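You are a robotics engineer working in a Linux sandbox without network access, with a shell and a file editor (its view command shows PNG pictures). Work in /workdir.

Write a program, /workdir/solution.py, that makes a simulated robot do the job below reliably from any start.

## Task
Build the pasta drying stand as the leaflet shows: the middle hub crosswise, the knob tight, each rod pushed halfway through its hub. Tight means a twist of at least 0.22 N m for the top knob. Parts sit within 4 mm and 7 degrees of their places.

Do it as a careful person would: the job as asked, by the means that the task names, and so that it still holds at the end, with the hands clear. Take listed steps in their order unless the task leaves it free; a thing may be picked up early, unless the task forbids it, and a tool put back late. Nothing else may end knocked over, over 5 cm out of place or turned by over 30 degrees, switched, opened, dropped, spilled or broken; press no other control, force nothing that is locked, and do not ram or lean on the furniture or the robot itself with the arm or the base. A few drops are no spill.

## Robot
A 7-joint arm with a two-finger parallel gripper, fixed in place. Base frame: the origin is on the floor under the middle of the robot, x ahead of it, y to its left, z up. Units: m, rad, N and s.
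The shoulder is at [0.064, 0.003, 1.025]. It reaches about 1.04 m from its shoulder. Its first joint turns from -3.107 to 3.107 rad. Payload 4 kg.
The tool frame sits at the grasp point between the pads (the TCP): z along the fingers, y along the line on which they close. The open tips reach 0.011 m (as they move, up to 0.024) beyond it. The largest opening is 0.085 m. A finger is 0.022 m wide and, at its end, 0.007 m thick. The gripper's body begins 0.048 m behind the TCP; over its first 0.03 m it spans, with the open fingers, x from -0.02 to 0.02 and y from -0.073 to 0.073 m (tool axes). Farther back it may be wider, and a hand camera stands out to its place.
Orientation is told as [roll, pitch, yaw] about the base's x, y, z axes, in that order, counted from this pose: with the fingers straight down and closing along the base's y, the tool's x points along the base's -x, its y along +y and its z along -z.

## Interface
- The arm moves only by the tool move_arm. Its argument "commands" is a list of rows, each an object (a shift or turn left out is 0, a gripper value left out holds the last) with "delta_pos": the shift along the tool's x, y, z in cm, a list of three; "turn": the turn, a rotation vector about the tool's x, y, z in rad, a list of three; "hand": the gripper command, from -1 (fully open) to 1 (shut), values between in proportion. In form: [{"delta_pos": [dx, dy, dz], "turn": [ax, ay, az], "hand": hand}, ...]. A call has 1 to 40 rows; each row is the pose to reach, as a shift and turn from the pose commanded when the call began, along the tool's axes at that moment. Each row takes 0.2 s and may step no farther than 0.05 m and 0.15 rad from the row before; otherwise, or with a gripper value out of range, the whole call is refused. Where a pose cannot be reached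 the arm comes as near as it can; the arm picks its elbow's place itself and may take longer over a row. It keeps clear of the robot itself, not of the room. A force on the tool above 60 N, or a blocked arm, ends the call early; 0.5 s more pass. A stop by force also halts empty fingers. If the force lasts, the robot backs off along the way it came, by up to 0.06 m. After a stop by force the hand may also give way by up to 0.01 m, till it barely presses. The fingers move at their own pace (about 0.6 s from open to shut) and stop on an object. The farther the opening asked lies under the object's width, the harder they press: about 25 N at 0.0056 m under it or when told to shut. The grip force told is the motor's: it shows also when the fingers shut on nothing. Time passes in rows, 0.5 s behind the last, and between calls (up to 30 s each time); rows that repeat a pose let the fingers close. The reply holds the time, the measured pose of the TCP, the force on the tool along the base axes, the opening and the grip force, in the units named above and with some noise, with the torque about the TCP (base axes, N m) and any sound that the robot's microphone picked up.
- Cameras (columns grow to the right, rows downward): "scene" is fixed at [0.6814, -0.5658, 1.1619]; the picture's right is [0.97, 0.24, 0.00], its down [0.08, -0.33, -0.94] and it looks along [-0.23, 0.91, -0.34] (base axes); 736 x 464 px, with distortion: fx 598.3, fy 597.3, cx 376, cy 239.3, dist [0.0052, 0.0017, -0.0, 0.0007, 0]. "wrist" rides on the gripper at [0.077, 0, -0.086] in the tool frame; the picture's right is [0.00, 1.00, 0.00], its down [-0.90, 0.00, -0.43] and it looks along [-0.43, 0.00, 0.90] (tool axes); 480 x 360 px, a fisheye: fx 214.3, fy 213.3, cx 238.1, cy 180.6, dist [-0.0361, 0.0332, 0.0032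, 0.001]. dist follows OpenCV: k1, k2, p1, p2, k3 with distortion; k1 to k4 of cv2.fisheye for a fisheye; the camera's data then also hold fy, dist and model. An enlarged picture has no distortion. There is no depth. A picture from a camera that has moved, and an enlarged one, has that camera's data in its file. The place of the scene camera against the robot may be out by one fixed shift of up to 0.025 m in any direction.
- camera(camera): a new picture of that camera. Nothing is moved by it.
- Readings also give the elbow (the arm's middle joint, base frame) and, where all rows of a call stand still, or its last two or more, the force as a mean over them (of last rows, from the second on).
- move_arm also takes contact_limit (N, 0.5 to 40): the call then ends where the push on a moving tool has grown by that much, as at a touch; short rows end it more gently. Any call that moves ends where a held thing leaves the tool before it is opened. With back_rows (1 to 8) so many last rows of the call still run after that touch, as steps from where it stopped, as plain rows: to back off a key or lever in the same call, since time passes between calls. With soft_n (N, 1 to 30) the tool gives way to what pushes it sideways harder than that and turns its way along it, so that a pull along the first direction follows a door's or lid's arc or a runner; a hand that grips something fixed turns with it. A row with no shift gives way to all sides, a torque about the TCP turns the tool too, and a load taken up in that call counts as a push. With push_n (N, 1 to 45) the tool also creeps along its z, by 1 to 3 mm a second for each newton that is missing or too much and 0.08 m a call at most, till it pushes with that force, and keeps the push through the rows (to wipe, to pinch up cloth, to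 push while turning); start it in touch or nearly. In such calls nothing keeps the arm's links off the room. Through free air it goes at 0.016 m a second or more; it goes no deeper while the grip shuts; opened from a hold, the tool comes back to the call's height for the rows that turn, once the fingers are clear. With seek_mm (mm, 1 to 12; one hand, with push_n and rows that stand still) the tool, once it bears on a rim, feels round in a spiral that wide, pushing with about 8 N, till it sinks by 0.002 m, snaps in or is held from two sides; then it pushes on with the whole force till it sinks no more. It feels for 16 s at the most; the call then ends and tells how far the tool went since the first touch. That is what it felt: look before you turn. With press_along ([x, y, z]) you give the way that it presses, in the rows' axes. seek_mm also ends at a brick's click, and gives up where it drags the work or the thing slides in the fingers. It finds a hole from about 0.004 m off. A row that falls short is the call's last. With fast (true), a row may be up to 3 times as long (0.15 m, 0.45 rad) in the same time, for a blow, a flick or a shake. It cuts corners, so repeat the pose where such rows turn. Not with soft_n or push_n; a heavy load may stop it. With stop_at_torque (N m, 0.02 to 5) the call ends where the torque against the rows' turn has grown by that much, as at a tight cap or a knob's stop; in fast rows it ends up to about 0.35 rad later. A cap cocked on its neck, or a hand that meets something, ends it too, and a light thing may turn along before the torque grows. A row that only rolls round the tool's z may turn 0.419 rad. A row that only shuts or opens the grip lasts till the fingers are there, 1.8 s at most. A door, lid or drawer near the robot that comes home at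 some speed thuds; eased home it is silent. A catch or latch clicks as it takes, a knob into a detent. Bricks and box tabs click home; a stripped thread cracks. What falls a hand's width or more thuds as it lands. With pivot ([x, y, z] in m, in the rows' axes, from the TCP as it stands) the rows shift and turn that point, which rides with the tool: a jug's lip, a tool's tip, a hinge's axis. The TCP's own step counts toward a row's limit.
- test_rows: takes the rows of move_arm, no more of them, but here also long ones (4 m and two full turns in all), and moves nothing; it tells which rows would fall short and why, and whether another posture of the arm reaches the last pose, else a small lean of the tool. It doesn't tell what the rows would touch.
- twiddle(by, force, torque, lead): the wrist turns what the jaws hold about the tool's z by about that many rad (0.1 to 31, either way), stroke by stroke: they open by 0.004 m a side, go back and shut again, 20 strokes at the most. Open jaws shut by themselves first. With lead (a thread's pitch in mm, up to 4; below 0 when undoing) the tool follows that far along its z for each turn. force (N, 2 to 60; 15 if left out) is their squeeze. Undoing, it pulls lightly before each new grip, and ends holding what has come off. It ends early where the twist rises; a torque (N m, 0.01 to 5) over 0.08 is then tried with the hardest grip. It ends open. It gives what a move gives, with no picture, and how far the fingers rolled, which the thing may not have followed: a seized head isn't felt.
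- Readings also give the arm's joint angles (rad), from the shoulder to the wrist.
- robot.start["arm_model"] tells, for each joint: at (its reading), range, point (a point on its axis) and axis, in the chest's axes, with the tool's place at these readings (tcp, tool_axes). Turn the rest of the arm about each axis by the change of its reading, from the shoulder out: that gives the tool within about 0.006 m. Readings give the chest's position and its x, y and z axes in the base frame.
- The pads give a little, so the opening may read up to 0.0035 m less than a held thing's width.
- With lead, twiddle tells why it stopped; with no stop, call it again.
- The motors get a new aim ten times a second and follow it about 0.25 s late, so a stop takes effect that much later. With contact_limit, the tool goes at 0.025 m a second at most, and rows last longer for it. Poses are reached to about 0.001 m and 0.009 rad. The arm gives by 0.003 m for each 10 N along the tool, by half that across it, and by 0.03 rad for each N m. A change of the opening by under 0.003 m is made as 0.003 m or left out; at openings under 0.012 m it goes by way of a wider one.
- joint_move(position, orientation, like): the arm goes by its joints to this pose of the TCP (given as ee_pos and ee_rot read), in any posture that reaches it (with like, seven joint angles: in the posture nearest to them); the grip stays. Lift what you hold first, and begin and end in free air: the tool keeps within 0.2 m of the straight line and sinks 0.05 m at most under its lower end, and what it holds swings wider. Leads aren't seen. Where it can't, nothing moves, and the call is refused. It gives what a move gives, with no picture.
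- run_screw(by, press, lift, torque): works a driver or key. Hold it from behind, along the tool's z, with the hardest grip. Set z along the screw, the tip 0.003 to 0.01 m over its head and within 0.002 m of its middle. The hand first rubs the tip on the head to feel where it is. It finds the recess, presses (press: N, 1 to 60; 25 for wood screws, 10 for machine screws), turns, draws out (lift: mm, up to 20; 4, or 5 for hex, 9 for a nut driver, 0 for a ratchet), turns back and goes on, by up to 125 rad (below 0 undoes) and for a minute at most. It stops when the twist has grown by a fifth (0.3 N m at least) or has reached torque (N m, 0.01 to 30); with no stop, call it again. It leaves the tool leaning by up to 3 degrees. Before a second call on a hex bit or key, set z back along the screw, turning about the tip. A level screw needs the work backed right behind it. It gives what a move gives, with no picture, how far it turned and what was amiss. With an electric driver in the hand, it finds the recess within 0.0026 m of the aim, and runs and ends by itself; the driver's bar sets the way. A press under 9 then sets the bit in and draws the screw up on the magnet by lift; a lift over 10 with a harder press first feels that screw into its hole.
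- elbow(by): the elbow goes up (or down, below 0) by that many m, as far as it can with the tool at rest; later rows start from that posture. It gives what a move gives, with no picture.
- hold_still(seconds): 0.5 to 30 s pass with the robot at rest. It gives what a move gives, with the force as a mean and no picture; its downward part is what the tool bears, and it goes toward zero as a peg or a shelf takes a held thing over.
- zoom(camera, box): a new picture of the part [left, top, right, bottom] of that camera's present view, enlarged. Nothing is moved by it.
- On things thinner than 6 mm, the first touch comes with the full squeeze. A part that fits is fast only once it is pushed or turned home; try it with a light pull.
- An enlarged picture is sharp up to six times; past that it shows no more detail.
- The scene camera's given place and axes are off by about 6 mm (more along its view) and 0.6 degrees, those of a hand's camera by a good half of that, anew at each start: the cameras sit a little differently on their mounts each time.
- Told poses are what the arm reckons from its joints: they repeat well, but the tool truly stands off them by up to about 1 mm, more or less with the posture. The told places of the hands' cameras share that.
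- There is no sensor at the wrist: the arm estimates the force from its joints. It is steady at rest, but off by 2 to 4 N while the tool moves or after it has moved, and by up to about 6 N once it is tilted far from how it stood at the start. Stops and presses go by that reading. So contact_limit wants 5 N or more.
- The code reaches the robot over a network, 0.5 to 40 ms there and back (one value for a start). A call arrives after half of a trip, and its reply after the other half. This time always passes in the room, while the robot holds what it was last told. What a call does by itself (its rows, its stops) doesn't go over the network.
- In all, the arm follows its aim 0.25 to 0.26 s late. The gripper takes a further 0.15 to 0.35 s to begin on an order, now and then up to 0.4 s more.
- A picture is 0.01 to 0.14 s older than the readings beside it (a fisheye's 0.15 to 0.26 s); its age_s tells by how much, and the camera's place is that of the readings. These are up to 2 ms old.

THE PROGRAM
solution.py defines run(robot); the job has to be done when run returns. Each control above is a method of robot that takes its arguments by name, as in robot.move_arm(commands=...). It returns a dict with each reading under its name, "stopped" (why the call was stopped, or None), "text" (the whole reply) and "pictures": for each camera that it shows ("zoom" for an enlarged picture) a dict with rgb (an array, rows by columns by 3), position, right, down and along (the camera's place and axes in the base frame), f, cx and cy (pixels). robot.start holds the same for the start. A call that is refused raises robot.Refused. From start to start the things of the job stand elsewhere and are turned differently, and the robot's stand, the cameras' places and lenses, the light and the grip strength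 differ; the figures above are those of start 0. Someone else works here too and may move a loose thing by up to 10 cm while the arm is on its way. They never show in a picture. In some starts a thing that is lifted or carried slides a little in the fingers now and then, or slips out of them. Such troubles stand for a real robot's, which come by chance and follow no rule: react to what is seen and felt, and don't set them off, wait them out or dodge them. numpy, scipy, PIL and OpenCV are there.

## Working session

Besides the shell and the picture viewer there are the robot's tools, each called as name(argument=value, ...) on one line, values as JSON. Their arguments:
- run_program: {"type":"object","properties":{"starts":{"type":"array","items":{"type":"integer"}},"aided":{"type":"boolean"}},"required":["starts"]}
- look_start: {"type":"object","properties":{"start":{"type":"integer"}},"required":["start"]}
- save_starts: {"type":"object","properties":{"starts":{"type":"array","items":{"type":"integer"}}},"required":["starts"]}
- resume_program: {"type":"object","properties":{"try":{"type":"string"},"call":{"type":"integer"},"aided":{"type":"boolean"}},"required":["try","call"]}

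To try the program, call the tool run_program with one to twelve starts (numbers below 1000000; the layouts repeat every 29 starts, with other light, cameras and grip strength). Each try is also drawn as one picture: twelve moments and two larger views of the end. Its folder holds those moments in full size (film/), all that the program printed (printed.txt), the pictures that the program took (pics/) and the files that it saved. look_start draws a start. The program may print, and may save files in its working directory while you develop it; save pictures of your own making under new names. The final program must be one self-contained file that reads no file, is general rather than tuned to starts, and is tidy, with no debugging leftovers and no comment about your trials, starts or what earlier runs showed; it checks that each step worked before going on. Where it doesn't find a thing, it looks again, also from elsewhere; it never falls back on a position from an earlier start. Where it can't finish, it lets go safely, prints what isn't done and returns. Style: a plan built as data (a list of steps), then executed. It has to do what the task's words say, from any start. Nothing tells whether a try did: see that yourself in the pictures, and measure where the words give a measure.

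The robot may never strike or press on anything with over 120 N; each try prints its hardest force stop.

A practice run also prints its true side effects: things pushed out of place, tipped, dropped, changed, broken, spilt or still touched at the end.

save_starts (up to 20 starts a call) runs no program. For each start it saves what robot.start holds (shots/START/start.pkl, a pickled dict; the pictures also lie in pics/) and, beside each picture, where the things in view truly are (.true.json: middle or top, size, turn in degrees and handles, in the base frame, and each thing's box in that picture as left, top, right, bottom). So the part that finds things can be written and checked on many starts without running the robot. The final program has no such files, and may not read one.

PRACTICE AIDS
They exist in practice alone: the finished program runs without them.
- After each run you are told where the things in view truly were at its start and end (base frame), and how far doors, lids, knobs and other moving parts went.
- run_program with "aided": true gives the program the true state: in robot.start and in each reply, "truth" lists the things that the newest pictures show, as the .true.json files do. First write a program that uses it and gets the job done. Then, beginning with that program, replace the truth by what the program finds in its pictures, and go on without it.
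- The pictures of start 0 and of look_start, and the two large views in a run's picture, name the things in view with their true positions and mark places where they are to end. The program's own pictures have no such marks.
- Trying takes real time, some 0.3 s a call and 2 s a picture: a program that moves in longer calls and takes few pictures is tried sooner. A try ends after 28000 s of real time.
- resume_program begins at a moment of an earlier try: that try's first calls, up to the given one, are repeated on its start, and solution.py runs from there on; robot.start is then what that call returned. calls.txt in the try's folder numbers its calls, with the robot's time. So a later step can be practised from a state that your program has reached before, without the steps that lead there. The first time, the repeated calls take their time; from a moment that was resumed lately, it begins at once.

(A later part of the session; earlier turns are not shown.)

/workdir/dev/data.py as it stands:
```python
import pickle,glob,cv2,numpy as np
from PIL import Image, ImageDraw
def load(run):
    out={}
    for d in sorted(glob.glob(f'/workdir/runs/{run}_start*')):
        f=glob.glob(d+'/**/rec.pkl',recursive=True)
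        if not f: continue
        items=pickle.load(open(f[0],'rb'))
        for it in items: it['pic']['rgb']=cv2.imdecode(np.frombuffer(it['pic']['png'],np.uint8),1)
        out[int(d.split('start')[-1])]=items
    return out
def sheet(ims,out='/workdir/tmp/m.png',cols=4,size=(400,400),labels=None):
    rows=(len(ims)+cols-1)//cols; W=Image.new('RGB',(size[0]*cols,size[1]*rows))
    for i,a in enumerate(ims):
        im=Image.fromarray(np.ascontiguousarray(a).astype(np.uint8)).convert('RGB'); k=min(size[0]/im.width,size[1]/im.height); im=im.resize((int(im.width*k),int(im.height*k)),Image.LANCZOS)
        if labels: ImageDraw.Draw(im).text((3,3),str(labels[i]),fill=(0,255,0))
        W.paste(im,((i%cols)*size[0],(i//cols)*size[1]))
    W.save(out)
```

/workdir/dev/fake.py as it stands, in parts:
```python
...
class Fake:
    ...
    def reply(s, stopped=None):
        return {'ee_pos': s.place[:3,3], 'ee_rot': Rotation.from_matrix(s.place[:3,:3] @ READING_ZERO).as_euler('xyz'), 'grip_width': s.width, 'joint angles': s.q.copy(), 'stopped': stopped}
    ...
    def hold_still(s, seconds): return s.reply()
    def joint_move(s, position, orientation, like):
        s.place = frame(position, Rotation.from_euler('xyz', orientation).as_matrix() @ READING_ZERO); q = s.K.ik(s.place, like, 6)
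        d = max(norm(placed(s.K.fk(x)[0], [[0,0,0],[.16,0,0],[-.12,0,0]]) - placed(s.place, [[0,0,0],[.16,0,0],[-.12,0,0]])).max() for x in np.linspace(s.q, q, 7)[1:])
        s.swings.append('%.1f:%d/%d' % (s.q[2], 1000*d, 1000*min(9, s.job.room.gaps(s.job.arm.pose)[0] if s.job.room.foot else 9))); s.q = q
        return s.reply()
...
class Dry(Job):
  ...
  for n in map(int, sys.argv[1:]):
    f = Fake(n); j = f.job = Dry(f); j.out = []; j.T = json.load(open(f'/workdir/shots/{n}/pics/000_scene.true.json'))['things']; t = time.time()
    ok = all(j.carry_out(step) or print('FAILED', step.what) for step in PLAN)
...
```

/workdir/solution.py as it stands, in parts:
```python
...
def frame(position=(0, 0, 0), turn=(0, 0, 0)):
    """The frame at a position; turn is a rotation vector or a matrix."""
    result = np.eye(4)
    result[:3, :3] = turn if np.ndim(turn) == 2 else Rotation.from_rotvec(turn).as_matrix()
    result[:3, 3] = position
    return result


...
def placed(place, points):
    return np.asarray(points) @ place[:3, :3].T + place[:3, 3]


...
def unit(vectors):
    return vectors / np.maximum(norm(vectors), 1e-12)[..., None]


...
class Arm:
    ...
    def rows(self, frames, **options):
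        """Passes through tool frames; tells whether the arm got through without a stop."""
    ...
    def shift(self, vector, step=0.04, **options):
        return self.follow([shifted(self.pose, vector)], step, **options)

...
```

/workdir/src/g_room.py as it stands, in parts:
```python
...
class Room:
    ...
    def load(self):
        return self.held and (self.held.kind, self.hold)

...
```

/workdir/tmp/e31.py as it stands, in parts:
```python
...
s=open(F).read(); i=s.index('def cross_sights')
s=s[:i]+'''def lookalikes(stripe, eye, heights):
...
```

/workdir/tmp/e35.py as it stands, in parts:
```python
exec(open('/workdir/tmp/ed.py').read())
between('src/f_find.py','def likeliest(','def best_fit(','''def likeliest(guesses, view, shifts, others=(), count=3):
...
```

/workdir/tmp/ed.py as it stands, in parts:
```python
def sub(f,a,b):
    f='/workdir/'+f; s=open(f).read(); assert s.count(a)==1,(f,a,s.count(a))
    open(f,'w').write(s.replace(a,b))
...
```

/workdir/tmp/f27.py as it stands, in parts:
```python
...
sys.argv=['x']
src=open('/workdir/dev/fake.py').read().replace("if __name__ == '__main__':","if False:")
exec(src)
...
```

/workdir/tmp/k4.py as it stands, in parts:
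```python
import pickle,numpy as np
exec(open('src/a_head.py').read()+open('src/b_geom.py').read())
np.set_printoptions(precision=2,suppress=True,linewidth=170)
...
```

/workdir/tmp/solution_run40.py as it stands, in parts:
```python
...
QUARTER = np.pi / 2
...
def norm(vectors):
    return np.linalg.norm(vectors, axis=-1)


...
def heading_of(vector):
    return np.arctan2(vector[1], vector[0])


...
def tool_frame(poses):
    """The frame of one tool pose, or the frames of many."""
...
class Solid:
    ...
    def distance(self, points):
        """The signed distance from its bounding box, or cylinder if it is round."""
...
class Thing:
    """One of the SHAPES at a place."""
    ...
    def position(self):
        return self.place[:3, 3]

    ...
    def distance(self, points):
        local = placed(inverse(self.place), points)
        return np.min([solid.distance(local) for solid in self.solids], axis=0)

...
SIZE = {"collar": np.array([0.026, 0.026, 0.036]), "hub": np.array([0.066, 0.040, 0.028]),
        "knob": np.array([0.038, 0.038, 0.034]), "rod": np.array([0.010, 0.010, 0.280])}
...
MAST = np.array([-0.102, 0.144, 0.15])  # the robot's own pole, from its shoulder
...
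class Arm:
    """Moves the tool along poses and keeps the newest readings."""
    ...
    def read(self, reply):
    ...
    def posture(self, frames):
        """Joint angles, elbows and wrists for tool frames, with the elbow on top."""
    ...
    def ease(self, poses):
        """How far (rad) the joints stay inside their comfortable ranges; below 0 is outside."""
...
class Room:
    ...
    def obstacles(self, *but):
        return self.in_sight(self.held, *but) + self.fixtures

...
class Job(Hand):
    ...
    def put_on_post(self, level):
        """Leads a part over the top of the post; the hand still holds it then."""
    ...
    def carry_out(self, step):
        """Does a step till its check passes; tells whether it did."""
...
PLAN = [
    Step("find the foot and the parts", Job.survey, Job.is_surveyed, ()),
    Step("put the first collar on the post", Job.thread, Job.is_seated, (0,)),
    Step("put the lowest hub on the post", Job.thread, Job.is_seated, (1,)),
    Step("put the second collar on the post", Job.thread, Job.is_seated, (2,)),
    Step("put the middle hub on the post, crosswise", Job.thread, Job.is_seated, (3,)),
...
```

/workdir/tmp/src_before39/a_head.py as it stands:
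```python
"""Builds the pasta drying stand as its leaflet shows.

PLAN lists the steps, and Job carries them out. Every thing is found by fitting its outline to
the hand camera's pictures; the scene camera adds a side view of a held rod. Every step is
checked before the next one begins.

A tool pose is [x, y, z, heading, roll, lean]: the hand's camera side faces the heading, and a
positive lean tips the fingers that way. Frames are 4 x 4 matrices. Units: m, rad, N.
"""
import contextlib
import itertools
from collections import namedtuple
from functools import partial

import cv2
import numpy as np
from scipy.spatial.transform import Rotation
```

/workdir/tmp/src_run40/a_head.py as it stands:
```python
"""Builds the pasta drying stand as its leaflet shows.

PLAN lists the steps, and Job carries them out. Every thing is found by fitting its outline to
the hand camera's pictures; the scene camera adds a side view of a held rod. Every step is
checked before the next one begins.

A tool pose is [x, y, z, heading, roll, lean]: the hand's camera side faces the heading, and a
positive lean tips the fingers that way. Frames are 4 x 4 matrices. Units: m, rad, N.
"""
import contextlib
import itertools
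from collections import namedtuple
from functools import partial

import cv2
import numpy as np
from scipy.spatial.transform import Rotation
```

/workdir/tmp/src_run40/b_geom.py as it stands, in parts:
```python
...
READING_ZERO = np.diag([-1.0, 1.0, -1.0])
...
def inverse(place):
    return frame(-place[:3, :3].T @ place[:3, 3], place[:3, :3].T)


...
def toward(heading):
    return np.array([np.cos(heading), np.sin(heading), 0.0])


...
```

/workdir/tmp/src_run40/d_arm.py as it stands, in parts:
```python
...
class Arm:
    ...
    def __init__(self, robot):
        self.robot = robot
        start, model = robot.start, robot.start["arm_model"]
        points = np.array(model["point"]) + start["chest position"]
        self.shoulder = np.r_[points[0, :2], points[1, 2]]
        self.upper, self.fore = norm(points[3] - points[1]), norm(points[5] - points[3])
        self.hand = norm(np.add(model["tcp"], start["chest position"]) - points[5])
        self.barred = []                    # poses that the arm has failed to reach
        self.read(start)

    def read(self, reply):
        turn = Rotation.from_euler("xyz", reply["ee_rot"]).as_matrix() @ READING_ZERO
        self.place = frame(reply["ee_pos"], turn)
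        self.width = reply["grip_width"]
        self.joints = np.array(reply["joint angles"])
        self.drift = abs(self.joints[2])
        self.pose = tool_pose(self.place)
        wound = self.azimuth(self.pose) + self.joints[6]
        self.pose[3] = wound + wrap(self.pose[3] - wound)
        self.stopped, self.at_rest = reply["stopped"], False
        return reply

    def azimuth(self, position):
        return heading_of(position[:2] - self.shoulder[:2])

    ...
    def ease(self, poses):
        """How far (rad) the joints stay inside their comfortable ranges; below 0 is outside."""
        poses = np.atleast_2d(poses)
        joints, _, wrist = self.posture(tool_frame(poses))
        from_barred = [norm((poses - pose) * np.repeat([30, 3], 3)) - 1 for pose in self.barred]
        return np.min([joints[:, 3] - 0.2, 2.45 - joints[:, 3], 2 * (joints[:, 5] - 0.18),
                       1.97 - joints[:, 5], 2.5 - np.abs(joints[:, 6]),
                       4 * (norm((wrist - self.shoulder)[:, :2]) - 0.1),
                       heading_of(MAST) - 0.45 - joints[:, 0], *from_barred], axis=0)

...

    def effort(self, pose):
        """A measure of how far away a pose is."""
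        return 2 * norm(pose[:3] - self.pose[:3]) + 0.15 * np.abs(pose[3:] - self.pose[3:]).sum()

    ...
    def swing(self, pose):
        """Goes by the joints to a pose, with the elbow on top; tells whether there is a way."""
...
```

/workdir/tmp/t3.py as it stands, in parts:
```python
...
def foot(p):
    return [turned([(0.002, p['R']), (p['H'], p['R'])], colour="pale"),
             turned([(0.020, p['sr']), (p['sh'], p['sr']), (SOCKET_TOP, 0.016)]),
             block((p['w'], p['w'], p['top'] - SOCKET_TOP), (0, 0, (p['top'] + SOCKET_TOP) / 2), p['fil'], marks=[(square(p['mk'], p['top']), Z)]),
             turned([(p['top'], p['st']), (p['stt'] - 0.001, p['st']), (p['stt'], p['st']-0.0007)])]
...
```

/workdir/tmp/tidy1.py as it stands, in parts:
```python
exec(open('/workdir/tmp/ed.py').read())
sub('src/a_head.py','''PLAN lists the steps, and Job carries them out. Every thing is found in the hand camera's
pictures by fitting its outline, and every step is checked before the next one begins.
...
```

```bash
cd /workdir && awk '$1>=285 && $1<=345' runs/032_start71/q.txt | cut -c1-130; grep -h "close_on collar\|set_down\|===== put" runs/041_start1023/log.txt runs/041_start356/log.txt | cut -c1-120; ls -d runs/*start{8,37,66,95,124,153,182,211,240,269,298,327,356,1023} 2>/dev/null
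```

```text
285 move_arm 1 [0.2271, 0.6344, 0.7802] [1.272, 0.974, -0.08, 1.197, 0.093, 0.813, -0.052] [2.1, 1.8, 0.9] 0.0341 []
287 move_arm 1 [0.227, 0.6344, 0.7803] [1.272, 0.974, -0.08, 1.197, 0.093, 0.813, -0.052] [2.1, 1.7, 1.0] 0.026 []
289 move_arm 1 [0.227, 0.6344, 0.7803] [1.272, 0.974, -0.08, 1.197, 0.093, 0.813, -0.052] [2.0, 1.8, 0.8] 0.04 []
290 move_arm 4 [0.2238, 0.6266, 0.8349] [1.269, 0.881, -0.089, 1.201, 0.091, 0.901, -0.052] [-0.8, 1.9, -0.7] 0.04 []
291 move_arm 1 [0.2242, 0.6264, 0.8344] [1.269, 0.883, -0.089, 1.201, 0.091, 0.902, -0.052] [-0.9, 1.9, -0.7] 0.044 []
292 move_arm 10 [0.2219, 0.6168, 0.8309] [1.323, 1.007, 0.072, 0.92, -0.101, 1.26, -0.716] [0.2, 0.9, 1.4] 0.044 []
293 move_arm 10 [0.2198, 0.6088, 0.8285] [1.223, 0.981, 0.103, 1.026, -0.384, 1.206, -1.265] [0.4, 0.7, 0.6] 0.044 []
294 move_arm 10 [0.2188, 0.5994, 0.8253] [1.171, 0.799, 0.096, 1.545, -0.808, 0.679, -1.536] [-0.9, 0.5, 0.2] 0.044 []
295 move_arm 10 [0.2153, 0.5896, 0.8213] [0.782, 0.909, -0.808, 1.965, -0.972, -0.583, -1.857] [1.0, 1.8, -0.7] 0.044 []
298 elbow 0 [0.2151, 0.5898, 0.8213] [1.244, 0.721, -0.091, 1.981, -0.173, -0.26, -2.932] [0.6, 2.6, -0.8] 0.044 ['out of reach, a
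299 move_arm 2 [0.2158, 0.5921, 0.821] [1.236, 0.724, -0.099, 1.972, -0.164, -0.255, -2.927] [0.3, 2.2, -0.5] 0.044 []
300 move_arm 11 [0.2246, 0.6257, 0.7796] [1.168, 0.867, -0.206, 1.854, -0.372, -0.291, -2.663] [-0.2, 2.4, -0.3] 0.044 []
301 move_arm 1 [0.2247, 0.6256, 0.7795] [1.168, 0.867, -0.206, 1.854, -0.372, -0.291, -2.663] [-0.2, 2.4, -0.3] 0.026 []
302 move_arm 4 [0.2247, 0.6254, 0.8242] [1.199, 0.764, -0.157, 1.85, -0.429, -0.182, -2.637] [-0.5, 0.8, -0.6] 0.026 []
305 move_arm 5 [0.3126, 0.5249, 0.8972] [0.703, 0.567, -0.435, 2.004, -0.255, -0.066, -2.553] [1.2, 1.9, -0.8] 0.026 []
306 elbow 0 [0.3128, 0.5252, 0.8974] [0.705, 0.565, -0.433, 2.002, -0.257, -0.066, -2.553] [1.2, 1.8, -1.0] 0.026 ['out of reach, 
308 move_arm 5 [0.4017, 0.4252, 0.97] [0.086, 0.473, -0.805, 1.955, -0.124, 0.243, -2.431] [0.1, 0.7, -1.1] 0.026 []
309 elbow 0 [0.4015, 0.4254, 0.9699] [0.384, 0.375, -0.377, 1.965, -0.819, 0.34, -1.799] [0.9, 0.8, 0.3] 0.026 ['out of reach, app
310 joint_move 0 [0.4009, 0.4255, 0.9697] [0.667, 0.346, -0.007, 1.977, -1.073, 0.45, -1.583] [0.9, 1.3, -0.3] 0.026 []
311 move_arm 5 [0.4909, 0.3249, 1.0434] [0.447, 0.302, 0.152, 1.754, -0.859, 0.873, -1.628] [0.5, 1.6, 0.5] 0.026 []
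312 move_arm 11 [0.4395, 0.3857, 0.9963] [0.614, 0.56, 0.072, 1.33, -0.449, 1.274, -1.452] [-1.2, 0.9, 0.0] 0.026 []
313 move_arm 11 [0.388, 0.4448, 0.9503] [0.897, 0.674, 0.002, 1.204, -0.068, 1.299, -1.127] [-0.3, 1.9, 0.3] 0.026 []
314 move_arm 11 [0.3377, 0.5053, 0.9055] [1.086, 0.627, -0.089, 1.48, 0.253, 0.859, -0.771] [0.9, 1.1, -0.2] 0.026 []
315 move_arm 11 [0.286, 0.5644, 0.8579] [0.935, 0.658, -0.302, 1.815, 0.529, 0.162, -0.311] [-0.9, 0.9, 0.7] 0.026 []
316 move_arm 11 [0.2348, 0.6238, 0.8133] [0.37, 1.358, -1.208, 1.588, 0.908, 0.4, 0.555] [-1.4, 0.2, 0.8] 0.026 []
317 move_arm 12 [0.2346, 0.6246, 0.7824] [0.382, 1.403, -1.168, 1.581, 0.93, 0.358, 0.572] [-0.6, 0.9, 0.7] 0.026 []
318 move_arm 1 [0.2346, 0.6246, 0.7825] [0.382, 1.403, -1.168, 1.581, 0.93, 0.358, 0.572] [-0.7, 0.9, 0.8] 0.04 []
319 move_arm 4 [0.2554, 0.5882, 0.8184] [0.271, 1.356, -1.234, 1.649, 0.892, 0.426, 0.606] [0.7, 0.3, 0.7] 0.04 []
320 move_arm 1 [0.2554, 0.5883, 0.8183] [0.271, 1.356, -1.236, 1.649, 0.892, 0.426, 0.606] [0.6, 0.3, 0.7] 0.044 []
321 elbow 0 [0.2556, 0.5884, 0.8186] [0.674, 0.941, -0.342, 1.669, -1.168, 0.586, 2.271] [0.0, 0.7, 0.7] 0.044 ['out of reach, app
322 move_arm 6 [0.2396, 0.6178, 0.8322] [1.281, 0.857, 0.241, 1.326, -0.625, 0.864, 1.347] [-0.8, 0.7, -0.4] 0.044 []
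325 move_arm 2 [0.2392, 0.6181, 0.8327] [1.272, 0.857, 0.232, 1.328, -0.632, 0.864, 1.356] [-0.6, 0.7, -1.0] 0.044 []
326 move_arm 11 [0.2292, 0.6331, 0.7799] [1.281, 0.951, 0.197, 1.312, -0.648, 0.771, 1.365] [0.1, 1.8, 1.0] 0.044 []
327 move_arm 1 [0.2293, 0.633, 0.7799] [1.281, 0.951, 0.197, 1.312, -0.648, 0.771, 1.365] [0.2, 1.9, 1.0] 0.026 []
328 move_arm 4 [0.2298, 0.6329, 0.8247] [1.3, 0.888, 0.239, 1.29, -0.628, 0.86, 1.323] [0.2, 1.6, -0.3] 0.026 []
329 move_arm 6 [0.3054, 0.5672, 0.9444] [1.374, 0.63, 0.492, 1.431, -0.593, 0.909, 0.848] [-0.2, 1.0, 0.4] 0.026 []
330 elbow 0 [0.3051, 0.5668, 0.9443] [1.279, 0.609, 0.33, 1.429, -0.471, 0.867, 0.764] [0.1, 1.4, 0.1] 0.026 ['out of reach, appro
331 move_arm 6 [0.3798, 0.4997, 1.0635] [1.353, 0.464, 0.576, 1.316, -0.321, 1.091, 0.215] [0.2, 1.8, -1.5] 0.026 []
335 elbow 0 [0.3802, 0.4997, 1.0633] [1.223, 0.443, 0.36, 1.311, -0.195, 1.068, 0.126] [0.0, 2.1, -1.4] 0.026 ['out of reach, appr
336 joint_move 0 [0.38, 0.4998, 1.0636] [1.009, 0.436, 0.012, 1.3, 0.0, 1.058, -0.014] [-0.4, 2.3, -1.1] 0.026 []
337 move_arm 3 [0.4142, 0.5509, 1.0596] [1.016, 0.59, 0.023, 1.061, 0.002, 1.136, -0.042] [-0.5, 0.9, 0.0] 0.026 []
338 move_arm 7 [0.4144, 0.5513, 1.0448] [1.016, 0.593, 0.021, 1.1, 0.003, 1.094, -0.042] [-0.5, 1.4, 0.3] 0.026 []
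339 move_arm 2 [0.4134, 0.5509, 1.044] [1.018, 0.592, 0.021, 1.105, 0.003, 1.089, -0.044] [-0.6, 1.3, 0.5] 0.026 []
340 move_arm 2 [0.4144, 0.5514, 1.0443] [1.016, 0.595, 0.021, 1.1, 0.003, 1.091, -0.042] [-0.7, 1.2, 0.5] 0.026 []
341 move_arm 2 [0.4142, 0.5506, 1.0435] [1.016, 0.592, 0.021, 1.107, 0.003, 1.087, -0.042] [-0.8, 1.3, 0.3] 0.026 []
342 move_arm 2 [0.4139, 0.5505, 1.0443] [1.016, 0.592, 0.021, 1.105, 0.003, 1.091, -0.042] [-0.8, 1.0, 0.1] 0.026 []
343 move_arm 8 [0.414, 0.5506, 1.0316] [1.016, 0.597, 0.019, 1.134, 0.005, 1.054, -0.044] [-0.2, 1.5, -0.1] 0.026 []
344 move_arm 9 [0.4139, 0.5511, 0.9928] [1.014, 0.62, 0.016, 1.223, 0.007, 0.944, -0.047] [-0.4, 2.0, 0.3] 0.026 []
345 move_arm 1 [0.4139, 0.5511, 0.9928] [1.018, 0.62, 0.021, 1.223, 0.009, 0.944, -0.058] [-0.3, 1.9, 0.5] 0.04 []
 302.1 #247  carry_out ===== put the first collar on the post (real 715)
 311.8 #253    close_on collar [282 530 782] [58  0 20] w 0.026 cost -0.02
 345.5 #278  carry_out ===== put the lowest hub on the post (real 749)
 389.7 #310  carry_out ===== put the second collar on the post (real 804)
 399.1 #318    close_on collar [319 337 782] [139   0  11] w 0.026 cost 0.26
 430.7 #340  carry_out ===== put the middle hub on the post, crosswise (real 842)
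 481.4 #374  carry_out ===== put the third collar on the post (real 905)
 501.1 #385    close_on collar [359 595 769] [118   0 -10] w 0.036 cost 1.08
 507.2 #388    set_down 
 552.5 #402    close_on collar [223 612 784] [-14   0 -29] w 0.026 cost 1.60
 558.4 #405    set_down 
 582.9 #419    close_on collar [266 531 783] [-22   0  20] w 0.026 cost -0.04
 612.3 #440  carry_out ===== put the top hub on the post (real 1120)
1127.7 #666     set_down 
1310.5 #764     set_down 
1469.3 #853     set_down 
 131.4 #95  carry_out ===== put the first collar on the post (real 351)
 147.9 #103    close_on collar [314 341 781] [-41   0  20] w 0.026 cost -0.04
 178.1 #126  carry_out ===== put the lowest hub on the post (real 396)
 215.3 #155  carry_out ===== put the second collar on the post (real 449)
 222.2 #161    close_on collar [281 536 781] [-32   0  20] w 0.026 cost -0.04
 251.3 #183  carry_out ===== put the middle hub on the post, crosswise (real 489)
 299.4 #217  carry_out ===== put the third collar on the post (real 546)
 318.4 #228    close_on collar [360 595 768] [118   0 -10] w 0.036 cost 1.09
 324.3 #231    set_down 
 403.2 #256    close_on collar [220 537 780] [-106    0  -40] w 0.026 cost 2.03
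 436.8 #277  carry_out ===== put the top hub on the post (real 694)
 941.4 #506     set_down 
runs/012_start37
runs/018_start95
runs/021_start124
runs/025_start124
runs/030_start124
runs/035_start211
runs/037_start1023
runs/041_start1023
runs/041_start327
runs/041_start356
```

```bash
cd /workdir && for n in $(seq 0 28); do python3 - <<EOF
import json
T=json.load(open('/workdir/shots/$n/pics/000_scene.true.json'))['things']
print($n,[(t['name'],t['centre'],t['yaw'],t['tilt']) for t in T if t['name'] in('collar','hub','top knob') and abs(t['tilt'])>20])
EOF
done | grep -v '\[\]$'
```

```text
8 [('collar', [0.361, 0.593, 0.753], 28.0, 90)]
```

```bash
cd /workdir && cat > tmp/e1.py <<'EOF'
import json
exec(open('/workdir/dev/lib.py').read())
class R:
    start=pickle.load(open('/workdir/shots/8/start.pkl','rb'))
arm=Arm(R)
a=np.r_[.219,.534,.826,np.radians([253,0,-40])]; b=np.r_[.363,.293,1.067,np.radians([-29,0,50])]
p=np.linspace(a,b,25)
print(np.c_[arm.posture(tool_frame(p))[0],arm.ease(p)])
EOF
python3 tmp/e1.py; cp -r src tmp/src_run41; cat tmp/ed.py
```

```text
[[ 1.29  0.65  0.    2.16  3.12  0.36  0.01  0.29]
 [ 1.36  0.6   0.    2.1   2.36  0.25  0.52  0.13]
 [ 1.41  0.58  0.    2.02  1.43  0.29  1.25  0.21]
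 [ 1.43  0.57  0.    1.92  0.93  0.43  1.56  0.31]
 [ 1.42  0.57  0.    1.82  0.67  0.59  1.64  0.32]
 [ 1.4   0.58  0.    1.73  0.51  0.74  1.63  0.34]
 [ 1.36  0.59  0.    1.65  0.39  0.87  1.58  0.38]
 [ 1.31  0.59  0.    1.58  0.29  0.96  1.51  0.43]
 [ 1.25  0.58  0.    1.54  0.2   1.03  1.42  0.49]
 [ 1.19  0.56  0.    1.53  0.12  1.07  1.32  0.55]
 [ 1.13  0.53  0.    1.54  0.05  1.08  1.21  0.61]
 [ 1.07  0.49  0.    1.57 -0.02  1.07  1.1   0.67]
 [ 1.02  0.44  0.    1.62 -0.08  1.02  0.98  0.72]
 [ 0.97  0.39  0.    1.69 -0.13  0.96  0.85  0.76]
 [ 0.93  0.32  0.    1.77 -0.16  0.88  0.7   0.68]
 [ 0.92  0.25  0.    1.85 -0.16  0.79  0.52  0.6 ]
 [ 0.92  0.19  0.    1.92 -0.11  0.7   0.29  0.53]
 [ 0.95  0.13  0.    1.99  0.02  0.62 -0.04  0.46]
 [ 1.02  0.08  0.    2.03  0.25  0.58 -0.47  0.42]
 [ 1.1   0.06  0.    2.05  0.51  0.62 -0.94  0.4 ]
 [ 1.19  0.07  0.    2.05  0.72  0.74 -1.35  0.4 ]
 [ 1.27  0.11  0.    2.01  0.82  0.9  -1.65  0.44]
 [ 1.33  0.18  0.    1.94  0.86  1.08 -1.87  0.41]
 [ 1.35  0.26  0.    1.85  0.86  1.26 -2.02  0.39]
 [ 1.34  0.35  0.    1.73  0.84  1.44 -2.13  0.37]]
def sub(f,a,b):
    f='/workdir/'+f; s=open(f).read(); assert s.count(a)==1,(f,a,s.count(a))
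    open(f,'w').write(s.replace(a,b))
def between(f,a,b,new):
    f='/workdir/'+f; s=open(f).read(); i=s.index(a); j=s.index(b,i+1) if b else len(s)
    open(f,'w').write(s[:i]+new+s[j:])
```

```bash
cd /workdir && python3 - <<'EOF'
exec(open('/workdir/tmp/ed.py').read())
sub('src/d_arm.py',"""        return np.min([joints[:, 3] - 0.2, 2.45 - joints[:, 3], 2 * (joints[:, 5] - 0.18),
                       1.97 - joints[:, 5], 2.5 - np.abs(joints[:, 6]),
""","""        return np.min([joints[:, 3] - 0.2, 2.45 - joints[:, 3], 2 - np.abs(joints[:, 4]),
                       2 * (joints[:, 5] - 0.18), 1.97 - joints[:, 5], 2.5 - np.abs(joints[:, 6]),
""")
import pickle,json
st=pickle.load(open('shots/8/start.pkl','rb'))
src=''.join(open('src/'+f).read() for f in ('a_head.py','b_geom.py','d_arm.py'))
open('tmp/probe_head.py','w').write(src+"\nMODEL=%r\n"%json.loads(json.dumps(st['arm_model'],default=lambda a:a.tolist())))
EOF
cat tmp/probe_head.py > solution.py; cat >> solution.py <<'EOF'
def run(robot):
    print(list(robot.start))
    robot.start.setdefault("arm_model", MODEL)
    arm = Arm(robot); print(arm.joints, arm.pose)
    def tryit(pose, name):
        place = tool_frame(pose)
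        angles = Rotation.from_matrix(place[:3, :3] @ READING_ZERO).as_euler("xyz")
        like = arm.posture(place[None])[0][0]
        try:
            r = robot.joint_move(position=pose[:3].tolist(), orientation=angles.tolist(), like=like.tolist()); arm.read(r)
            print(name, 'ok', like.round(2), arm.joints); return True
        except robot.Refused as e:
            print(name, 'refused', like.round(2), str(e)[:300])
    if tryit(arm.pose, 'here'): return
    for az in (0, 0.3, -0.3, -0.8):
        az += arm.azimuth(arm.pose)
        if tryit(np.r_[arm.shoulder + 0.36 * toward(az) + 0.125 * Z, az, 0, 0.44], 'overlook'): return
EOF
(Q=0 python3 dev/fake.py 8 > tmp/f8.txt 2>&1 &) ; sleep 1
```

```text
(no output)
```

resume_program(try="041_start327", call=260)

```text
start 327: the program ran to its end; ended at 400 s after 5 calls; force stops 0; side effects: pasta collar3 is still touched; picture: runs/042_start327/film.png
truly, at the start (base frame, m): marble foot middle [0.43, 0.257, 0.89], turned -28.0 degrees; collar middle [0.285, 0.534, 0.77], turned -32.0 degrees; hub middle [0.091, 0.408, 0.766], turned 54.0 degrees; collar middle [0.317, 0.339, 0.77], turned 139.0 degrees; hub middle [0.18, 0.484, 0.766], turned -46.0 degrees; collar middle [0.361, 0.593, 0.753], turned 28.0 degrees; hub middle [0.204, 0.566, 0.766], turned -88.0 degrees; drying rod middle [0.518, 0.168, 0.771], turned -45.0 degrees; drying rod middle [0.544, 0.141, 0.771], turned -45.0 degrees; drying rod middle [0.571, 0.115, 0.771], turned -45.0 degrees; drying rod middle [0.597, 0.089, 0.771], turned -45.0 degrees; drying rod middle [0.623, 0.063, 0.771], turned -45.0 degrees; drying rod middle [0.649, 0.037, 0.771], turned -45.0 degrees; top knob middle [0.277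, 0.199, 0.769], turned -78.0 degrees; pasta stand leaflet middle [0.575, 0.476, 0.873], turned -45.0 degrees; pasta board middle [0.392, 0.293, 0.756], turned -45.0 degrees
truly, at the end (base frame, m): marble foot middle [0.43, 0.257, 0.89], turned -28.0 degrees; collar middle [0.43, 0.257, 0.904], turned -29.0 degrees; hub middle [0.091, 0.408, 0.766], turned 54.0 degrees; collar middle [0.43, 0.257, 0.84], turned 153.0 degrees; hub middle [0.43, 0.257, 0.872], turned -27.0 degrees; collar middle [0.329, 0.368, 0.982], turned 49.0 degrees; hub middle [0.429, 0.257, 0.936], turned -118.0 degrees; drying rod middle [0.518, 0.168, 0.771], turned -45.0 degrees; drying rod middle [0.544, 0.141, 0.771], turned -45.0 degrees; drying rod middle [0.571, 0.115, 0.771], turned -45.0 degrees; drying rod middle [0.597, 0.089, 0.771], turned -45.0 degrees; drying rod middle [0.623, 0.063, 0.771], turned -45.0 degrees; drying rod middle [0.649, 0.037, 0.771], turned -45.0 degrees; top knob middle [0.277, 0.199, 0.769], turned -78.0 degrees; pasta board middle [0.392, 0.293, 0.756], turned -45.0 degrees; pasta stand leaflet middle [0.575, 0.476, 0.873], turned -45.0 degrees
['stopped', 'text', 't', 'ee_pos', 'ee_rot', 'contact_force', 'wrist_torque', 'grip_width', 'finger_force', 'joint angles', 'elbow', 'out of reach, approached as far as the arm can', "joints allow a turn about the tool's z of", 'chest position', 'chest axes', 'pictures', 'arm_model']
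[ 1.74   0.131  0.874  2.021  2.979 -0.606 -3.053] [0.323      0.3602     0.9999     0.87043185 0.00181542 0.43300076]
here refused [ 0.97  0.11  0.    2.    0.07  0.6  -0.14] it found no way there; nothing moved
overlook refused [ 0.94 -0.21 -0.    1.8   0.    1.11  0.  ] it found no way there; nothing moved
overlook refused [ 1.24 -0.21 -0.    1.8  -0.    1.11  0.  ] it found no way there; nothing moved
overlook refused [ 0.64 -0.21 -0.    1.8   0.    1.11  0.  ] it found no way there; nothing moved
overlook refused [ 0.14 -0.21 -0.    1.8  -0.    1.11  0.  ] it found no way there; nothing moved
```

```bash
cd /workdir && cat tmp/f8.txt; cat tmp/probe_head.py > solution.py; cat >> solution.py <<'EOF'
def run(robot):
    arm = Arm(robot); print(arm.joints, arm.pose)
    def tryit(pose, name):
        place = tool_frame(pose)
        angles = Rotation.from_matrix(place[:3, :3] @ READING_ZERO).as_euler("xyz")
        like = arm.posture(place[None])[0][0]
        try:
            r = robot.joint_move(position=pose[:3].tolist(), orientation=angles.tolist(), like=like.tolist()); arm.read(r)
            print(name, 'ok', like.round(2), arm.joints); return True
        except robot.Refused as e:
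            print(name, 'refused', like.round(2), str(e)[:300])
    arm.shift((1.15 - arm.pose[2]) * Z); print('up', arm.joints, arm.pose, arm.stopped)
    r = robot.hold_still(seconds=0.5); arm.read(r)
    wrist = placed(arm.place, -arm.hand * Z)
    fore = arm.place[:3, :3].T @ unit(wrist - np.array(r['elbow']))
    turn = unit(np.cross(Z, fore)) * abs(arm.joints[5])
    print(fore, turn)
    arm.rows([arm.place @ frame(-arm.hand * Z, share * turn) @ frame(arm.hand * Z) for share in np.linspace(0, 1, 16)])
    print('straight', arm.joints, arm.pose, arm.stopped)
    for az in (0, 0.3, -0.3, -0.8):
        az += arm.azimuth(arm.pose)
        if tryit(np.r_[arm.shoulder + 0.36 * toward(az) + 0.125 * Z, az, 0, 0.44], 'overlook'): return
    if tryit(arm.pose, 'here'): return
EOF
```

```text
8 True 1765 58s q3 0.83 lim 0.13 short 0 el 8 -0.4:7/98 0.5:0/60 0.4:2/45 0.4:0/69 -0.1:0/97 0.4:1/79 0.4:4/59 0.5:8/28 -0.5:1/53 -0.3:1/97 c[-31,20,w26,d12]>(-28,0,20) h[-45,20,w40,d16]>(-27,0,20) c[-40,20,w26,d12]>(-27,0,20) h[92,20,w40,d16]>(61,0,20) c[117,-10,w26,d16] SETDOWN>(-16,0,-10) c[-16,-40,w26,d20]>(-27,0,49) h[144,20,w66,d12]>(61,0,20) k[60,0,w38,d10]>(49,0,0) r[44,16,w10,d20]>(61,0,16) r[62,27,w10,d114]>(61,10,25) r[44,16,w10,d20]>(61,0,16) r[61,17,w10,d112]>(61,10,16) r[44,25,w10,d18]>(-28,0,25) r[-28,27,w10,d114]>(-27,0,25) r[45,25,w10,d19]>(-27,0,25) r[-28,27,w10,d114]>(-28,0,25) r[45,25,w10,d18]>(61,0,25) r[61,27,w10,d114]>(62,0,25) r[45,25,w10,d18]>(62,0,25) r[61,27,w10,d114]>(62,0,25)
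```

resume_program(try="041_start327", call=260)

```text
start 327: the program ran to its end; ended at 412 s after 8 calls; force stops 0; side effects: pasta collar3 is still touched; picture: runs/043_start327/film.png
truly, at the start (base frame, m): marble foot middle [0.43, 0.257, 0.89], turned -28.0 degrees; collar middle [0.285, 0.534, 0.77], turned -32.0 degrees; hub middle [0.091, 0.408, 0.766], turned 54.0 degrees; collar middle [0.317, 0.339, 0.77], turned 139.0 degrees; hub middle [0.18, 0.484, 0.766], turned -46.0 degrees; collar middle [0.361, 0.593, 0.753], turned 28.0 degrees; hub middle [0.204, 0.566, 0.766], turned -88.0 degrees; drying rod middle [0.518, 0.168, 0.771], turned -45.0 degrees; drying rod middle [0.544, 0.141, 0.771], turned -45.0 degrees; drying rod middle [0.571, 0.115, 0.771], turned -45.0 degrees; drying rod middle [0.597, 0.089, 0.771], turned -45.0 degrees; drying rod middle [0.623, 0.063, 0.771], turned -45.0 degrees; drying rod middle [0.649, 0.037, 0.771], turned -45.0 degrees; top knob middle [0.277, 0.199, 0.769], turned -78.0 degrees; pasta stand leaflet middle [0.575, 0.476, 0.873], turned -45.0 degrees; pasta board middle [0.392, 0.293, 0.756], turned -45.0 degrees
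truly, at the end (base frame, m): marble foot middle [0.43, 0.257, 0.89], turned -28.0 degrees; collar middle [0.43, 0.257, 0.904], turned -29.0 degrees; hub middle [0.091, 0.408, 0.766], turned 54.0 degrees; collar middle [0.43, 0.257, 0.84], turned 153.0 degrees; hub middle [0.43, 0.257, 0.872], turned -27.0 degrees; collar middle [0.464, 0.495, 1.333], turned 47.0 degrees; hub middle [0.429, 0.257, 0.936], turned -118.0 degrees; drying rod middle [0.518, 0.168, 0.771], turned -45.0 degrees; drying rod middle [0.544, 0.141, 0.771], turned -45.0 degrees; drying rod middle [0.571, 0.115, 0.771], turned -45.0 degrees; drying rod middle [0.597, 0.089, 0.771], turned -45.0 degrees; drying rod middle [0.623, 0.063, 0.771], turned -45.0 degrees; drying rod middle [0.649, 0.037, 0.771], turned -45.0 degrees; top knob middle [0.277, 0.199, 0.769], turned -78.0 degrees
[ 1.74   0.131  0.874  2.021  2.979 -0.606 -3.053] [0.323      0.3602     0.9999     0.87043185 0.00181542 0.43300076]
up [ 2.595  0.099  1.787  1.768  3.    -0.963 -3.044] [0.3229     0.3597     1.1067     0.87059265 0.         0.434     ] None
[0.8182692  0.06250109 0.57142727] [-0.07349461  0.96219725  0.        ]
straight [ 2.611e+00  9.800e-02  1.794e+00  1.766e+00  2.915e+00  2.000e-03
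 -2.969e+00] [ 0.4497      0.4803      1.3351      0.80627767 -0.04256838  1.39811884] None
overlook refused [ 0.89 -0.21 -0.    1.8   0.    1.11  0.  ] it found no way there; nothing moved
overlook refused [ 1.19 -0.21 -0.    1.8   0.    1.11  0.  ] it found no way there; nothing moved
overlook refused [ 0.59 -0.21 -0.    1.8  -0.    1.11  0.  ] it found no way there; nothing moved
overlook refused [ 0.09 -0.21 -0.    1.8   0.    1.11  0.  ] it found no way there; nothing moved
here ok [ 0.98  0.02  0.    1.74  1.61  0.17 -1.6 ] [ 1.147  0.012  0.178  1.738  1.576  0.168 -1.564]
```

```bash
cd /workdir && python3 - <<'EOF'
exec(open('/workdir/tmp/ed.py').read())
sub('src/d_arm.py',"""        self.joints = np.array(reply["joint angles"])
""","""        self.joints, self.elbow = np.array(reply["joint angles"]), reply["elbow"]
""")
sub('src/d_arm.py',"""    def effort(self, pose):""",'''    def straightening(self):
        """Tool frames that bring the fingers into line with the forearm."""
        wrist = self.place @ frame(-self.hand * Z)
        turn = abs(self.joints[5]) * unit(np.cross(placed(inverse(wrist), self.elbow), Z))
        return [wrist @ frame(turn=share * turn) @ frame(self.hand * Z)
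                for share in np.linspace(0, 1, 16)]

    def effort(self, pose):''')
import pickle,json
st=pickle.load(open('shots/8/start.pkl','rb')); print(st['elbow'])
src=''.join(open('src/'+f).read() for f in ('a_head.py','b_geom.py','d_arm.py'))
open('tmp/probe_head.py','w').write(src)
EOF
cat tmp/probe_head.py > solution.py; cat >> solution.py <<'EOF'
def run(robot):
    np.set_printoptions(precision=2, suppress=True)
    arm = Arm(robot); print(arm.joints, arm.pose)
    arm.shift((1.275 - arm.pose[2]) * Z); print('up', arm.joints, arm.pose, arm.stopped)
    arm.rows(arm.straightening())
    print('straight', arm.joints, arm.pose, arm.stopped)
    print(arm.swing(arm.pose), arm.joints)
    az = arm.azimuth(arm.pose)
    print(arm.swing(np.r_[arm.shoulder + 0.36 * toward(az) + 0.125 * Z, az, 0, 0.44]), arm.joints)
EOF
grep -n "elbow" src/*.py | grep -v "^src/d_arm" | cut -c1-140
```

```text
[0.2391, -0.0118, 1.4061]
src/g_room.py:194:        _, elbow, wrist = self.arm.posture(frames)
src/g_room.py:195:        points = np.concatenate([points, np.linspace(wrist, elbow, 6, axis=1)], axis=1)
src/h_scout.py:31:    def right_elbow(self):
src/h_scout.py:32:        """Sets the elbow, which drifts aside as the tool moves, back on top.
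src/h_scout.py:38:            arm.read(self.robot.elbow(by=0.3))
src/h_scout.py:54:            self.right_elbow()
```

resume_program(try="041_start327", call=260)

```text
start 327: the program ran to its end; ended at 411 s after 4 calls; force stops 0; side effects: pasta collar3 is still touched; picture: runs/044_start327/film.png
truly, at the start (base frame, m): marble foot middle [0.43, 0.257, 0.89], turned -28.0 degrees; collar middle [0.285, 0.534, 0.77], turned -32.0 degrees; hub middle [0.091, 0.408, 0.766], turned 54.0 degrees; collar middle [0.317, 0.339, 0.77], turned 139.0 degrees; hub middle [0.18, 0.484, 0.766], turned -46.0 degrees; collar middle [0.361, 0.593, 0.753], turned 28.0 degrees; hub middle [0.204, 0.566, 0.766], turned -88.0 degrees; drying rod middle [0.518, 0.168, 0.771], turned -45.0 degrees; drying rod middle [0.544, 0.141, 0.771], turned -45.0 degrees; drying rod middle [0.571, 0.115, 0.771], turned -45.0 degrees; drying rod middle [0.597, 0.089, 0.771], turned -45.0 degrees; drying rod middle [0.623, 0.063, 0.771], turned -45.0 degrees; drying rod middle [0.649, 0.037, 0.771], turned -45.0 degrees; top knob middle [0.277, 0.199, 0.769], turned -78.0 degrees; pasta stand leaflet middle [0.575, 0.476, 0.873], turned -45.0 degrees; pasta board middle [0.392, 0.293, 0.756], turned -45.0 degrees
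truly, at the end (base frame, m): marble foot middle [0.43, 0.257, 0.89], turned -28.0 degrees; collar middle [0.43, 0.257, 0.904], turned -29.0 degrees; hub middle [0.091, 0.408, 0.766], turned 54.0 degrees; collar middle [0.43, 0.257, 0.84], turned 153.0 degrees; hub middle [0.43, 0.257, 0.872], turned -27.0 degrees; collar middle [0.462, 0.497, 1.337], turned 47.0 degrees; hub middle [0.429, 0.257, 0.936], turned -118.0 degrees; drying rod middle [0.518, 0.168, 0.771], turned -45.0 degrees; drying rod middle [0.544, 0.141, 0.771], turned -45.0 degrees; drying rod middle [0.571, 0.115, 0.771], turned -45.0 degrees; drying rod middle [0.597, 0.089, 0.771], turned -45.0 degrees; drying rod middle [0.623, 0.063, 0.771], turned -45.0 degrees; drying rod middle [0.649, 0.037, 0.771], turned -45.0 degrees; top knob middle [0.277, 0.199, 0.769], turned -78.0 degrees
[ 1.74  0.13  0.87  2.02  2.98 -0.61 -3.05] [0.32 0.36 1.   0.87 0.   0.43]
up [ 2.61  0.1   1.79  1.76  3.   -0.97 -3.05] [0.32 0.36 1.11 0.87 0.   0.43] None
straight [ 2.64  0.09  1.82  1.76  2.9   0.   -2.96] [ 0.45  0.48  1.34  0.81 -0.04  1.4 ] None
True [ 1.28  0.01  0.32  1.75  1.7   0.15 -1.69]
False [ 1.28  0.01  0.32  1.75  1.7   0.15 -1.69]
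```

resume_program(try="041_start327", call=252)

```text
start 327: the program ran to its end; ended at 391 s after 4 calls; force stops 0; side effects: pasta collar3 is still touched; picture: runs/045_start327/film.png
truly, at the start (base frame, m): marble foot middle [0.43, 0.257, 0.89], turned -28.0 degrees; collar middle [0.285, 0.534, 0.77], turned -32.0 degrees; hub middle [0.091, 0.408, 0.766], turned 54.0 degrees; collar middle [0.317, 0.339, 0.77], turned 139.0 degrees; hub middle [0.18, 0.484, 0.766], turned -46.0 degrees; collar middle [0.361, 0.593, 0.753], turned 28.0 degrees; hub middle [0.204, 0.566, 0.766], turned -88.0 degrees; drying rod middle [0.518, 0.168, 0.771], turned -45.0 degrees; drying rod middle [0.544, 0.141, 0.771], turned -45.0 degrees; drying rod middle [0.571, 0.115, 0.771], turned -45.0 degrees; drying rod middle [0.597, 0.089, 0.771], turned -45.0 degrees; drying rod middle [0.623, 0.063, 0.771], turned -45.0 degrees; drying rod middle [0.649, 0.037, 0.771], turned -45.0 degrees; top knob middle [0.277, 0.199, 0.769], turned -78.0 degrees; pasta stand leaflet middle [0.575, 0.476, 0.873], turned -45.0 degrees; pasta board middle [0.392, 0.293, 0.756], turned -45.0 degrees
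truly, at the end (base frame, m): marble foot middle [0.43, 0.257, 0.89], turned -28.0 degrees; collar middle [0.43, 0.257, 0.904], turned -29.0 degrees; hub middle [0.091, 0.408, 0.766], turned 54.0 degrees; collar middle [0.43, 0.257, 0.84], turned 153.0 degrees; hub middle [0.43, 0.257, 0.872], turned -27.0 degrees; collar middle [0.284, 0.636, 1.766], turned 58.0 degrees; hub middle [0.429, 0.257, 0.936], turned -118.0 degrees; drying rod middle [0.518, 0.168, 0.771], turned -45.0 degrees; drying rod middle [0.544, 0.141, 0.771], turned -45.0 degrees; drying rod middle [0.571, 0.115, 0.771], turned -45.0 degrees; drying rod middle [0.597, 0.089, 0.771], turned -45.0 degrees; drying rod middle [0.623, 0.063, 0.771], turned -45.0 degrees; drying rod middle [0.649, 0.037, 0.771], turned -45.0 degrees; top knob middle [0.277, 0.199, 0.769], turned -78.0 degrees
[ 2.14  0.89  1.22  1.85  2.27 -0.7  -0.14] [ 0.24  0.49  0.86  3.6   0.   -0.43]
up [ 1.95  0.64  1.69  0.74  2.44 -1.86 -0.34] [ 0.24  0.49  1.28  3.61  0.   -0.43] None
straight [1.95 0.63 1.67 0.74 2.11 0.   0.01] [ 0.28  0.62  1.75  4.15 -0.12 -2.27] None
False [1.95 0.63 1.67 0.74 2.11 0.   0.01]
False [1.95 0.63 1.67 0.74 2.11 0.   0.01]
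```

```bash
cd /workdir && cp tmp/src_run41/d_arm.py src/d_arm.py && cp tmp/solution_run40.py solution.py && cat > dev/lying.py <<'EOF'
# dry run: one part lies anyhow; variants of the wrist bound
import sys
ARGS = sys.argv[1:]; sys.argv = sys.argv[:1]
__name__ = 'x'
exec(open('/workdir/dev/fake.py').read())
K5, B5 = map(float, ARGS[:2])
def ease(self, poses):
    poses = np.atleast_2d(poses)
    joints, _, wrist = self.posture(tool_frame(poses))
    from_barred = [norm((poses - pose) * np.repeat([30, 3], 3)) - 1 for pose in self.barred]
    return np.min([joints[:, 3] - 0.2, 2.45 - joints[:, 3], 2 * (joints[:, 5] - 0.18 - K5 * joints[:, 4] ** 2), B5 - np.abs(joints[:, 4]),
                   1.97 - joints[:, 5], 2.5 - np.abs(joints[:, 6]),
                   4 * (norm((wrist - self.shoulder)[:, :2]) - 0.1),
                   heading_of(MAST) - 0.45 - joints[:, 0], *from_barred], axis=0)
Arm.ease = ease
_ma = Fake.move_arm
def ma(s, commands, **k):
    r = _ma(s, commands, **k); s.m6 = min(getattr(s, 'm6', 9), s.q[5]); s.m5 = max(getattr(s, 'm5', 0), abs(s.q[4])); return r
Fake.move_arm = ma
for case in range(int(ARGS[2]), int(ARGS[3])):
    rng = np.random.default_rng(case); n = case % 29
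    f = Fake(n); j = f.job = Dry(f); j.out = []; j.T = json.load(open(f'/workdir/shots/{n}/pics/000_scene.true.json'))['things']; t = time.time()
    j.carry_out(PLAN[0]); r = j.room; f.m6 = 9; f.m5 = 0
    kind = ['collar', 'hub', 'collar', 'knob'][case % 4]
    r.loose = [p for p in r.loose if p.kind != kind]
    while True:
        spot = placed(r.board.place, [rng.uniform(-.36, .15), rng.uniform(-.1, .1), 0]); spot[2] = r.foot.position[2]
        if min(p.distance(spot + 0.015 * Z) for p in r.obstacles()) > 0.05: break
    yaw = rng.uniform(0, 6.28); tip = np.pi if kind == 'knob' and case % 8 == 3 else QUARTER
    turn = (frame(turn=yaw * Z) @ frame(turn=tip * X))[:3, :3]
    r.loose.append(Thing(kind, frame(spot + np.abs(turn[2]) @ SIZE[kind] / 2 * Z, turn)))
    level = {'collar': 0, 'hub': 1, 'knob': 6}[kind]; ok = False; part = r.loose[-1]
    fg = r.forget
    for attempt in range(3):
        try: j.put_on_post(level); ok = True; break
        except Trouble as e:
            j.out.append(str(e))
            if not r.held and not any(p.kind == kind for p in r.loose): r.loose.append(part)
    print(case, kind, 'OK' if ok else 'FAIL', 'sets', j.out.count('SETDOWN'), 'q6 %.2f q5 %.2f short %d' % (f.m6, f.m5, f.short), '%.0fs' % (time.time() - t), ' '.join(j.out)[:200], flush=True)
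EOF
(timeout 560 python3 dev/lying.py 0 9 0 60 > tmp/ly_old.txt 2>&1 &) ; timeout 560 python3 dev/lying.py 0.12 9 0 60 > tmp/ly_k12.txt 2>&1; cut -c1-170 tmp/ly_old.txt; echo; cut -c1-170 tmp/ly_k12.txt
```

```text
0 collar OK sets 1 q6 0.17 q5 1.43 short 0 18s c[203,-28,w26,d20] SETDOWN >(-32,0,61) c[-32,20,w26,d12]
1 hub OK sets 1 q6 0.63 q5 0.56 short 0 34s h[-38,-40,w66,d12] SETDOWN >(171,0,49) h[171,20,w66,d12]
2 collar OK sets 0 q6 1.01 q5 0.66 short 0 14s c[65,-40,w26,d20]
3 knob OK sets 1 q6 0.41 q5 0.95 short 0 117s k[-60,-28,w38,d16] SETDOWN >(-39,0,61) k[-39,-40,w38,d8]
4 collar OK sets 1 q6 0.33 q5 1.13 short 0 20s c[81,40,w26,d20] SETDOWN >(130,0,-49) c[130,20,w26,d12]
5 hub OK sets 2 q6 0.51 q5 1.38 short 0 117s h[-33,0,w28,d8] SETDOWN >(126,0,0) h[126,0,w28,d8] SETDOWN >(36,0,0) h[-53,-40,w66,d4]
6 collar OK sets 1 q6 0.49 q5 0.50 short 0 15s c[42,-28,w26,d20] SETDOWN >(155,0,61) c[155,20,w26,d12]
7 knob OK sets 0 q6 0.02 q5 1.71 short 0 11s k[-88,-40,w38,d12]
8 collar OK sets 1 q6 0.68 q5 1.73 short 0 23s c[204,-40,w26,d24] SETDOWN >(153,0,49) c[153,20,w26,d12]
  short [ 1.18  0.79 -0.21  1.6  -3.51 -0.5   1.14] [ 0.12  0.6   0.82 -0.99  0.   -0.43]
  short [ 1.17  0.8  -0.21  1.57 -3.51 -0.53  1.14] [ 0.12  0.6   0.82 -0.99 -0.02 -0.43]
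9 hub FAIL sets 3 q6 -0.76 q5 3.48 short 2 28s h[-95,-40,w66,d4] SETDOWN the hand did not get where it should SETDOWN there is no clear way SETDOWN there is no clear way
10 collar OK sets 1 q6 0.35 q5 1.67 short 0 16s c[-85,-40,w26,d20] SETDOWN >(136,0,49) c[136,20,w26,d12]
11 knob OK sets 2 q6 0.93 q5 1.03 short 0 110s k[-60,40,w38,d16] SETDOWN >(134,0,-49) k[134,40,w38,d8] SETDOWN >(134,0,-49) k[120,0,w38,d10]
12 collar OK sets 0 q6 0.73 q5 0.71 short 0 14s c[-88,-40,w26,d20]
13 hub OK sets 1 q6 0.54 q5 0.78 short 0 9s h[-49,-40,w66,d4] SETDOWN >(177,0,49) h[177,20,w66,d12]

0 collar OK sets 3 q6 0.30 q5 0.64 short 0 60s c[-66,0,w36,d16] SETDOWN >(145,0,0) c[145,0,w36,d16] SETDOWN >(54,0,0) c[144,-28,w26,d20] SETDOWN >(-32,0,61) c[-32,20,w26,
1 hub OK sets 1 q6 0.63 q5 0.56 short 0 33s h[-38,-40,w66,d12] SETDOWN >(171,0,49) h[171,20,w66,d12]
2 collar OK sets 0 q6 1.01 q5 0.66 short 0 14s c[65,-40,w26,d20]
3 knob OK sets 1 q6 0.41 q5 0.95 short 0 112s k[-60,-28,w38,d16] SETDOWN >(-39,0,61) k[-39,-40,w38,d8]
4 collar OK sets 1 q6 0.33 q5 1.13 short 0 21s c[81,40,w26,d20] SETDOWN >(130,0,-49) c[130,20,w26,d12]
5 hub OK sets 2 q6 0.51 q5 1.38 short 0 115s h[-33,0,w28,d8] SETDOWN >(126,0,0) h[126,0,w28,d8] SETDOWN >(36,0,0) h[-53,-40,w66,d4]
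6 collar OK sets 1 q6 0.49 q5 0.50 short 0 16s c[42,-28,w26,d20] SETDOWN >(155,0,61) c[155,20,w26,d12]
7 knob OK sets 1 q6 0.47 q5 1.68 short 0 27s k[91,0,w38,d8] SETDOWN >(24,0,0) k[204,-40,w38,d12]
8 collar OK sets 1 q6 0.68 q5 1.73 short 0 21s c[204,-40,w26,d24] SETDOWN >(153,0,49) c[153,20,w26,d12]
9 hub OK sets 2 q6 0.25 q5 1.10 short 0 55s h[-5,0,w28,d8] SETDOWN >(64,0,0) h[154,-28,w66,d4] SETDOWN >(176,0,61) h[86,20,w40,d12]
10 collar OK sets 1 q6 0.35 q5 1.67 short 0 13s c[-85,-40,w26,d20] SETDOWN >(136,0,49) c[136,20,w26,d12]
```

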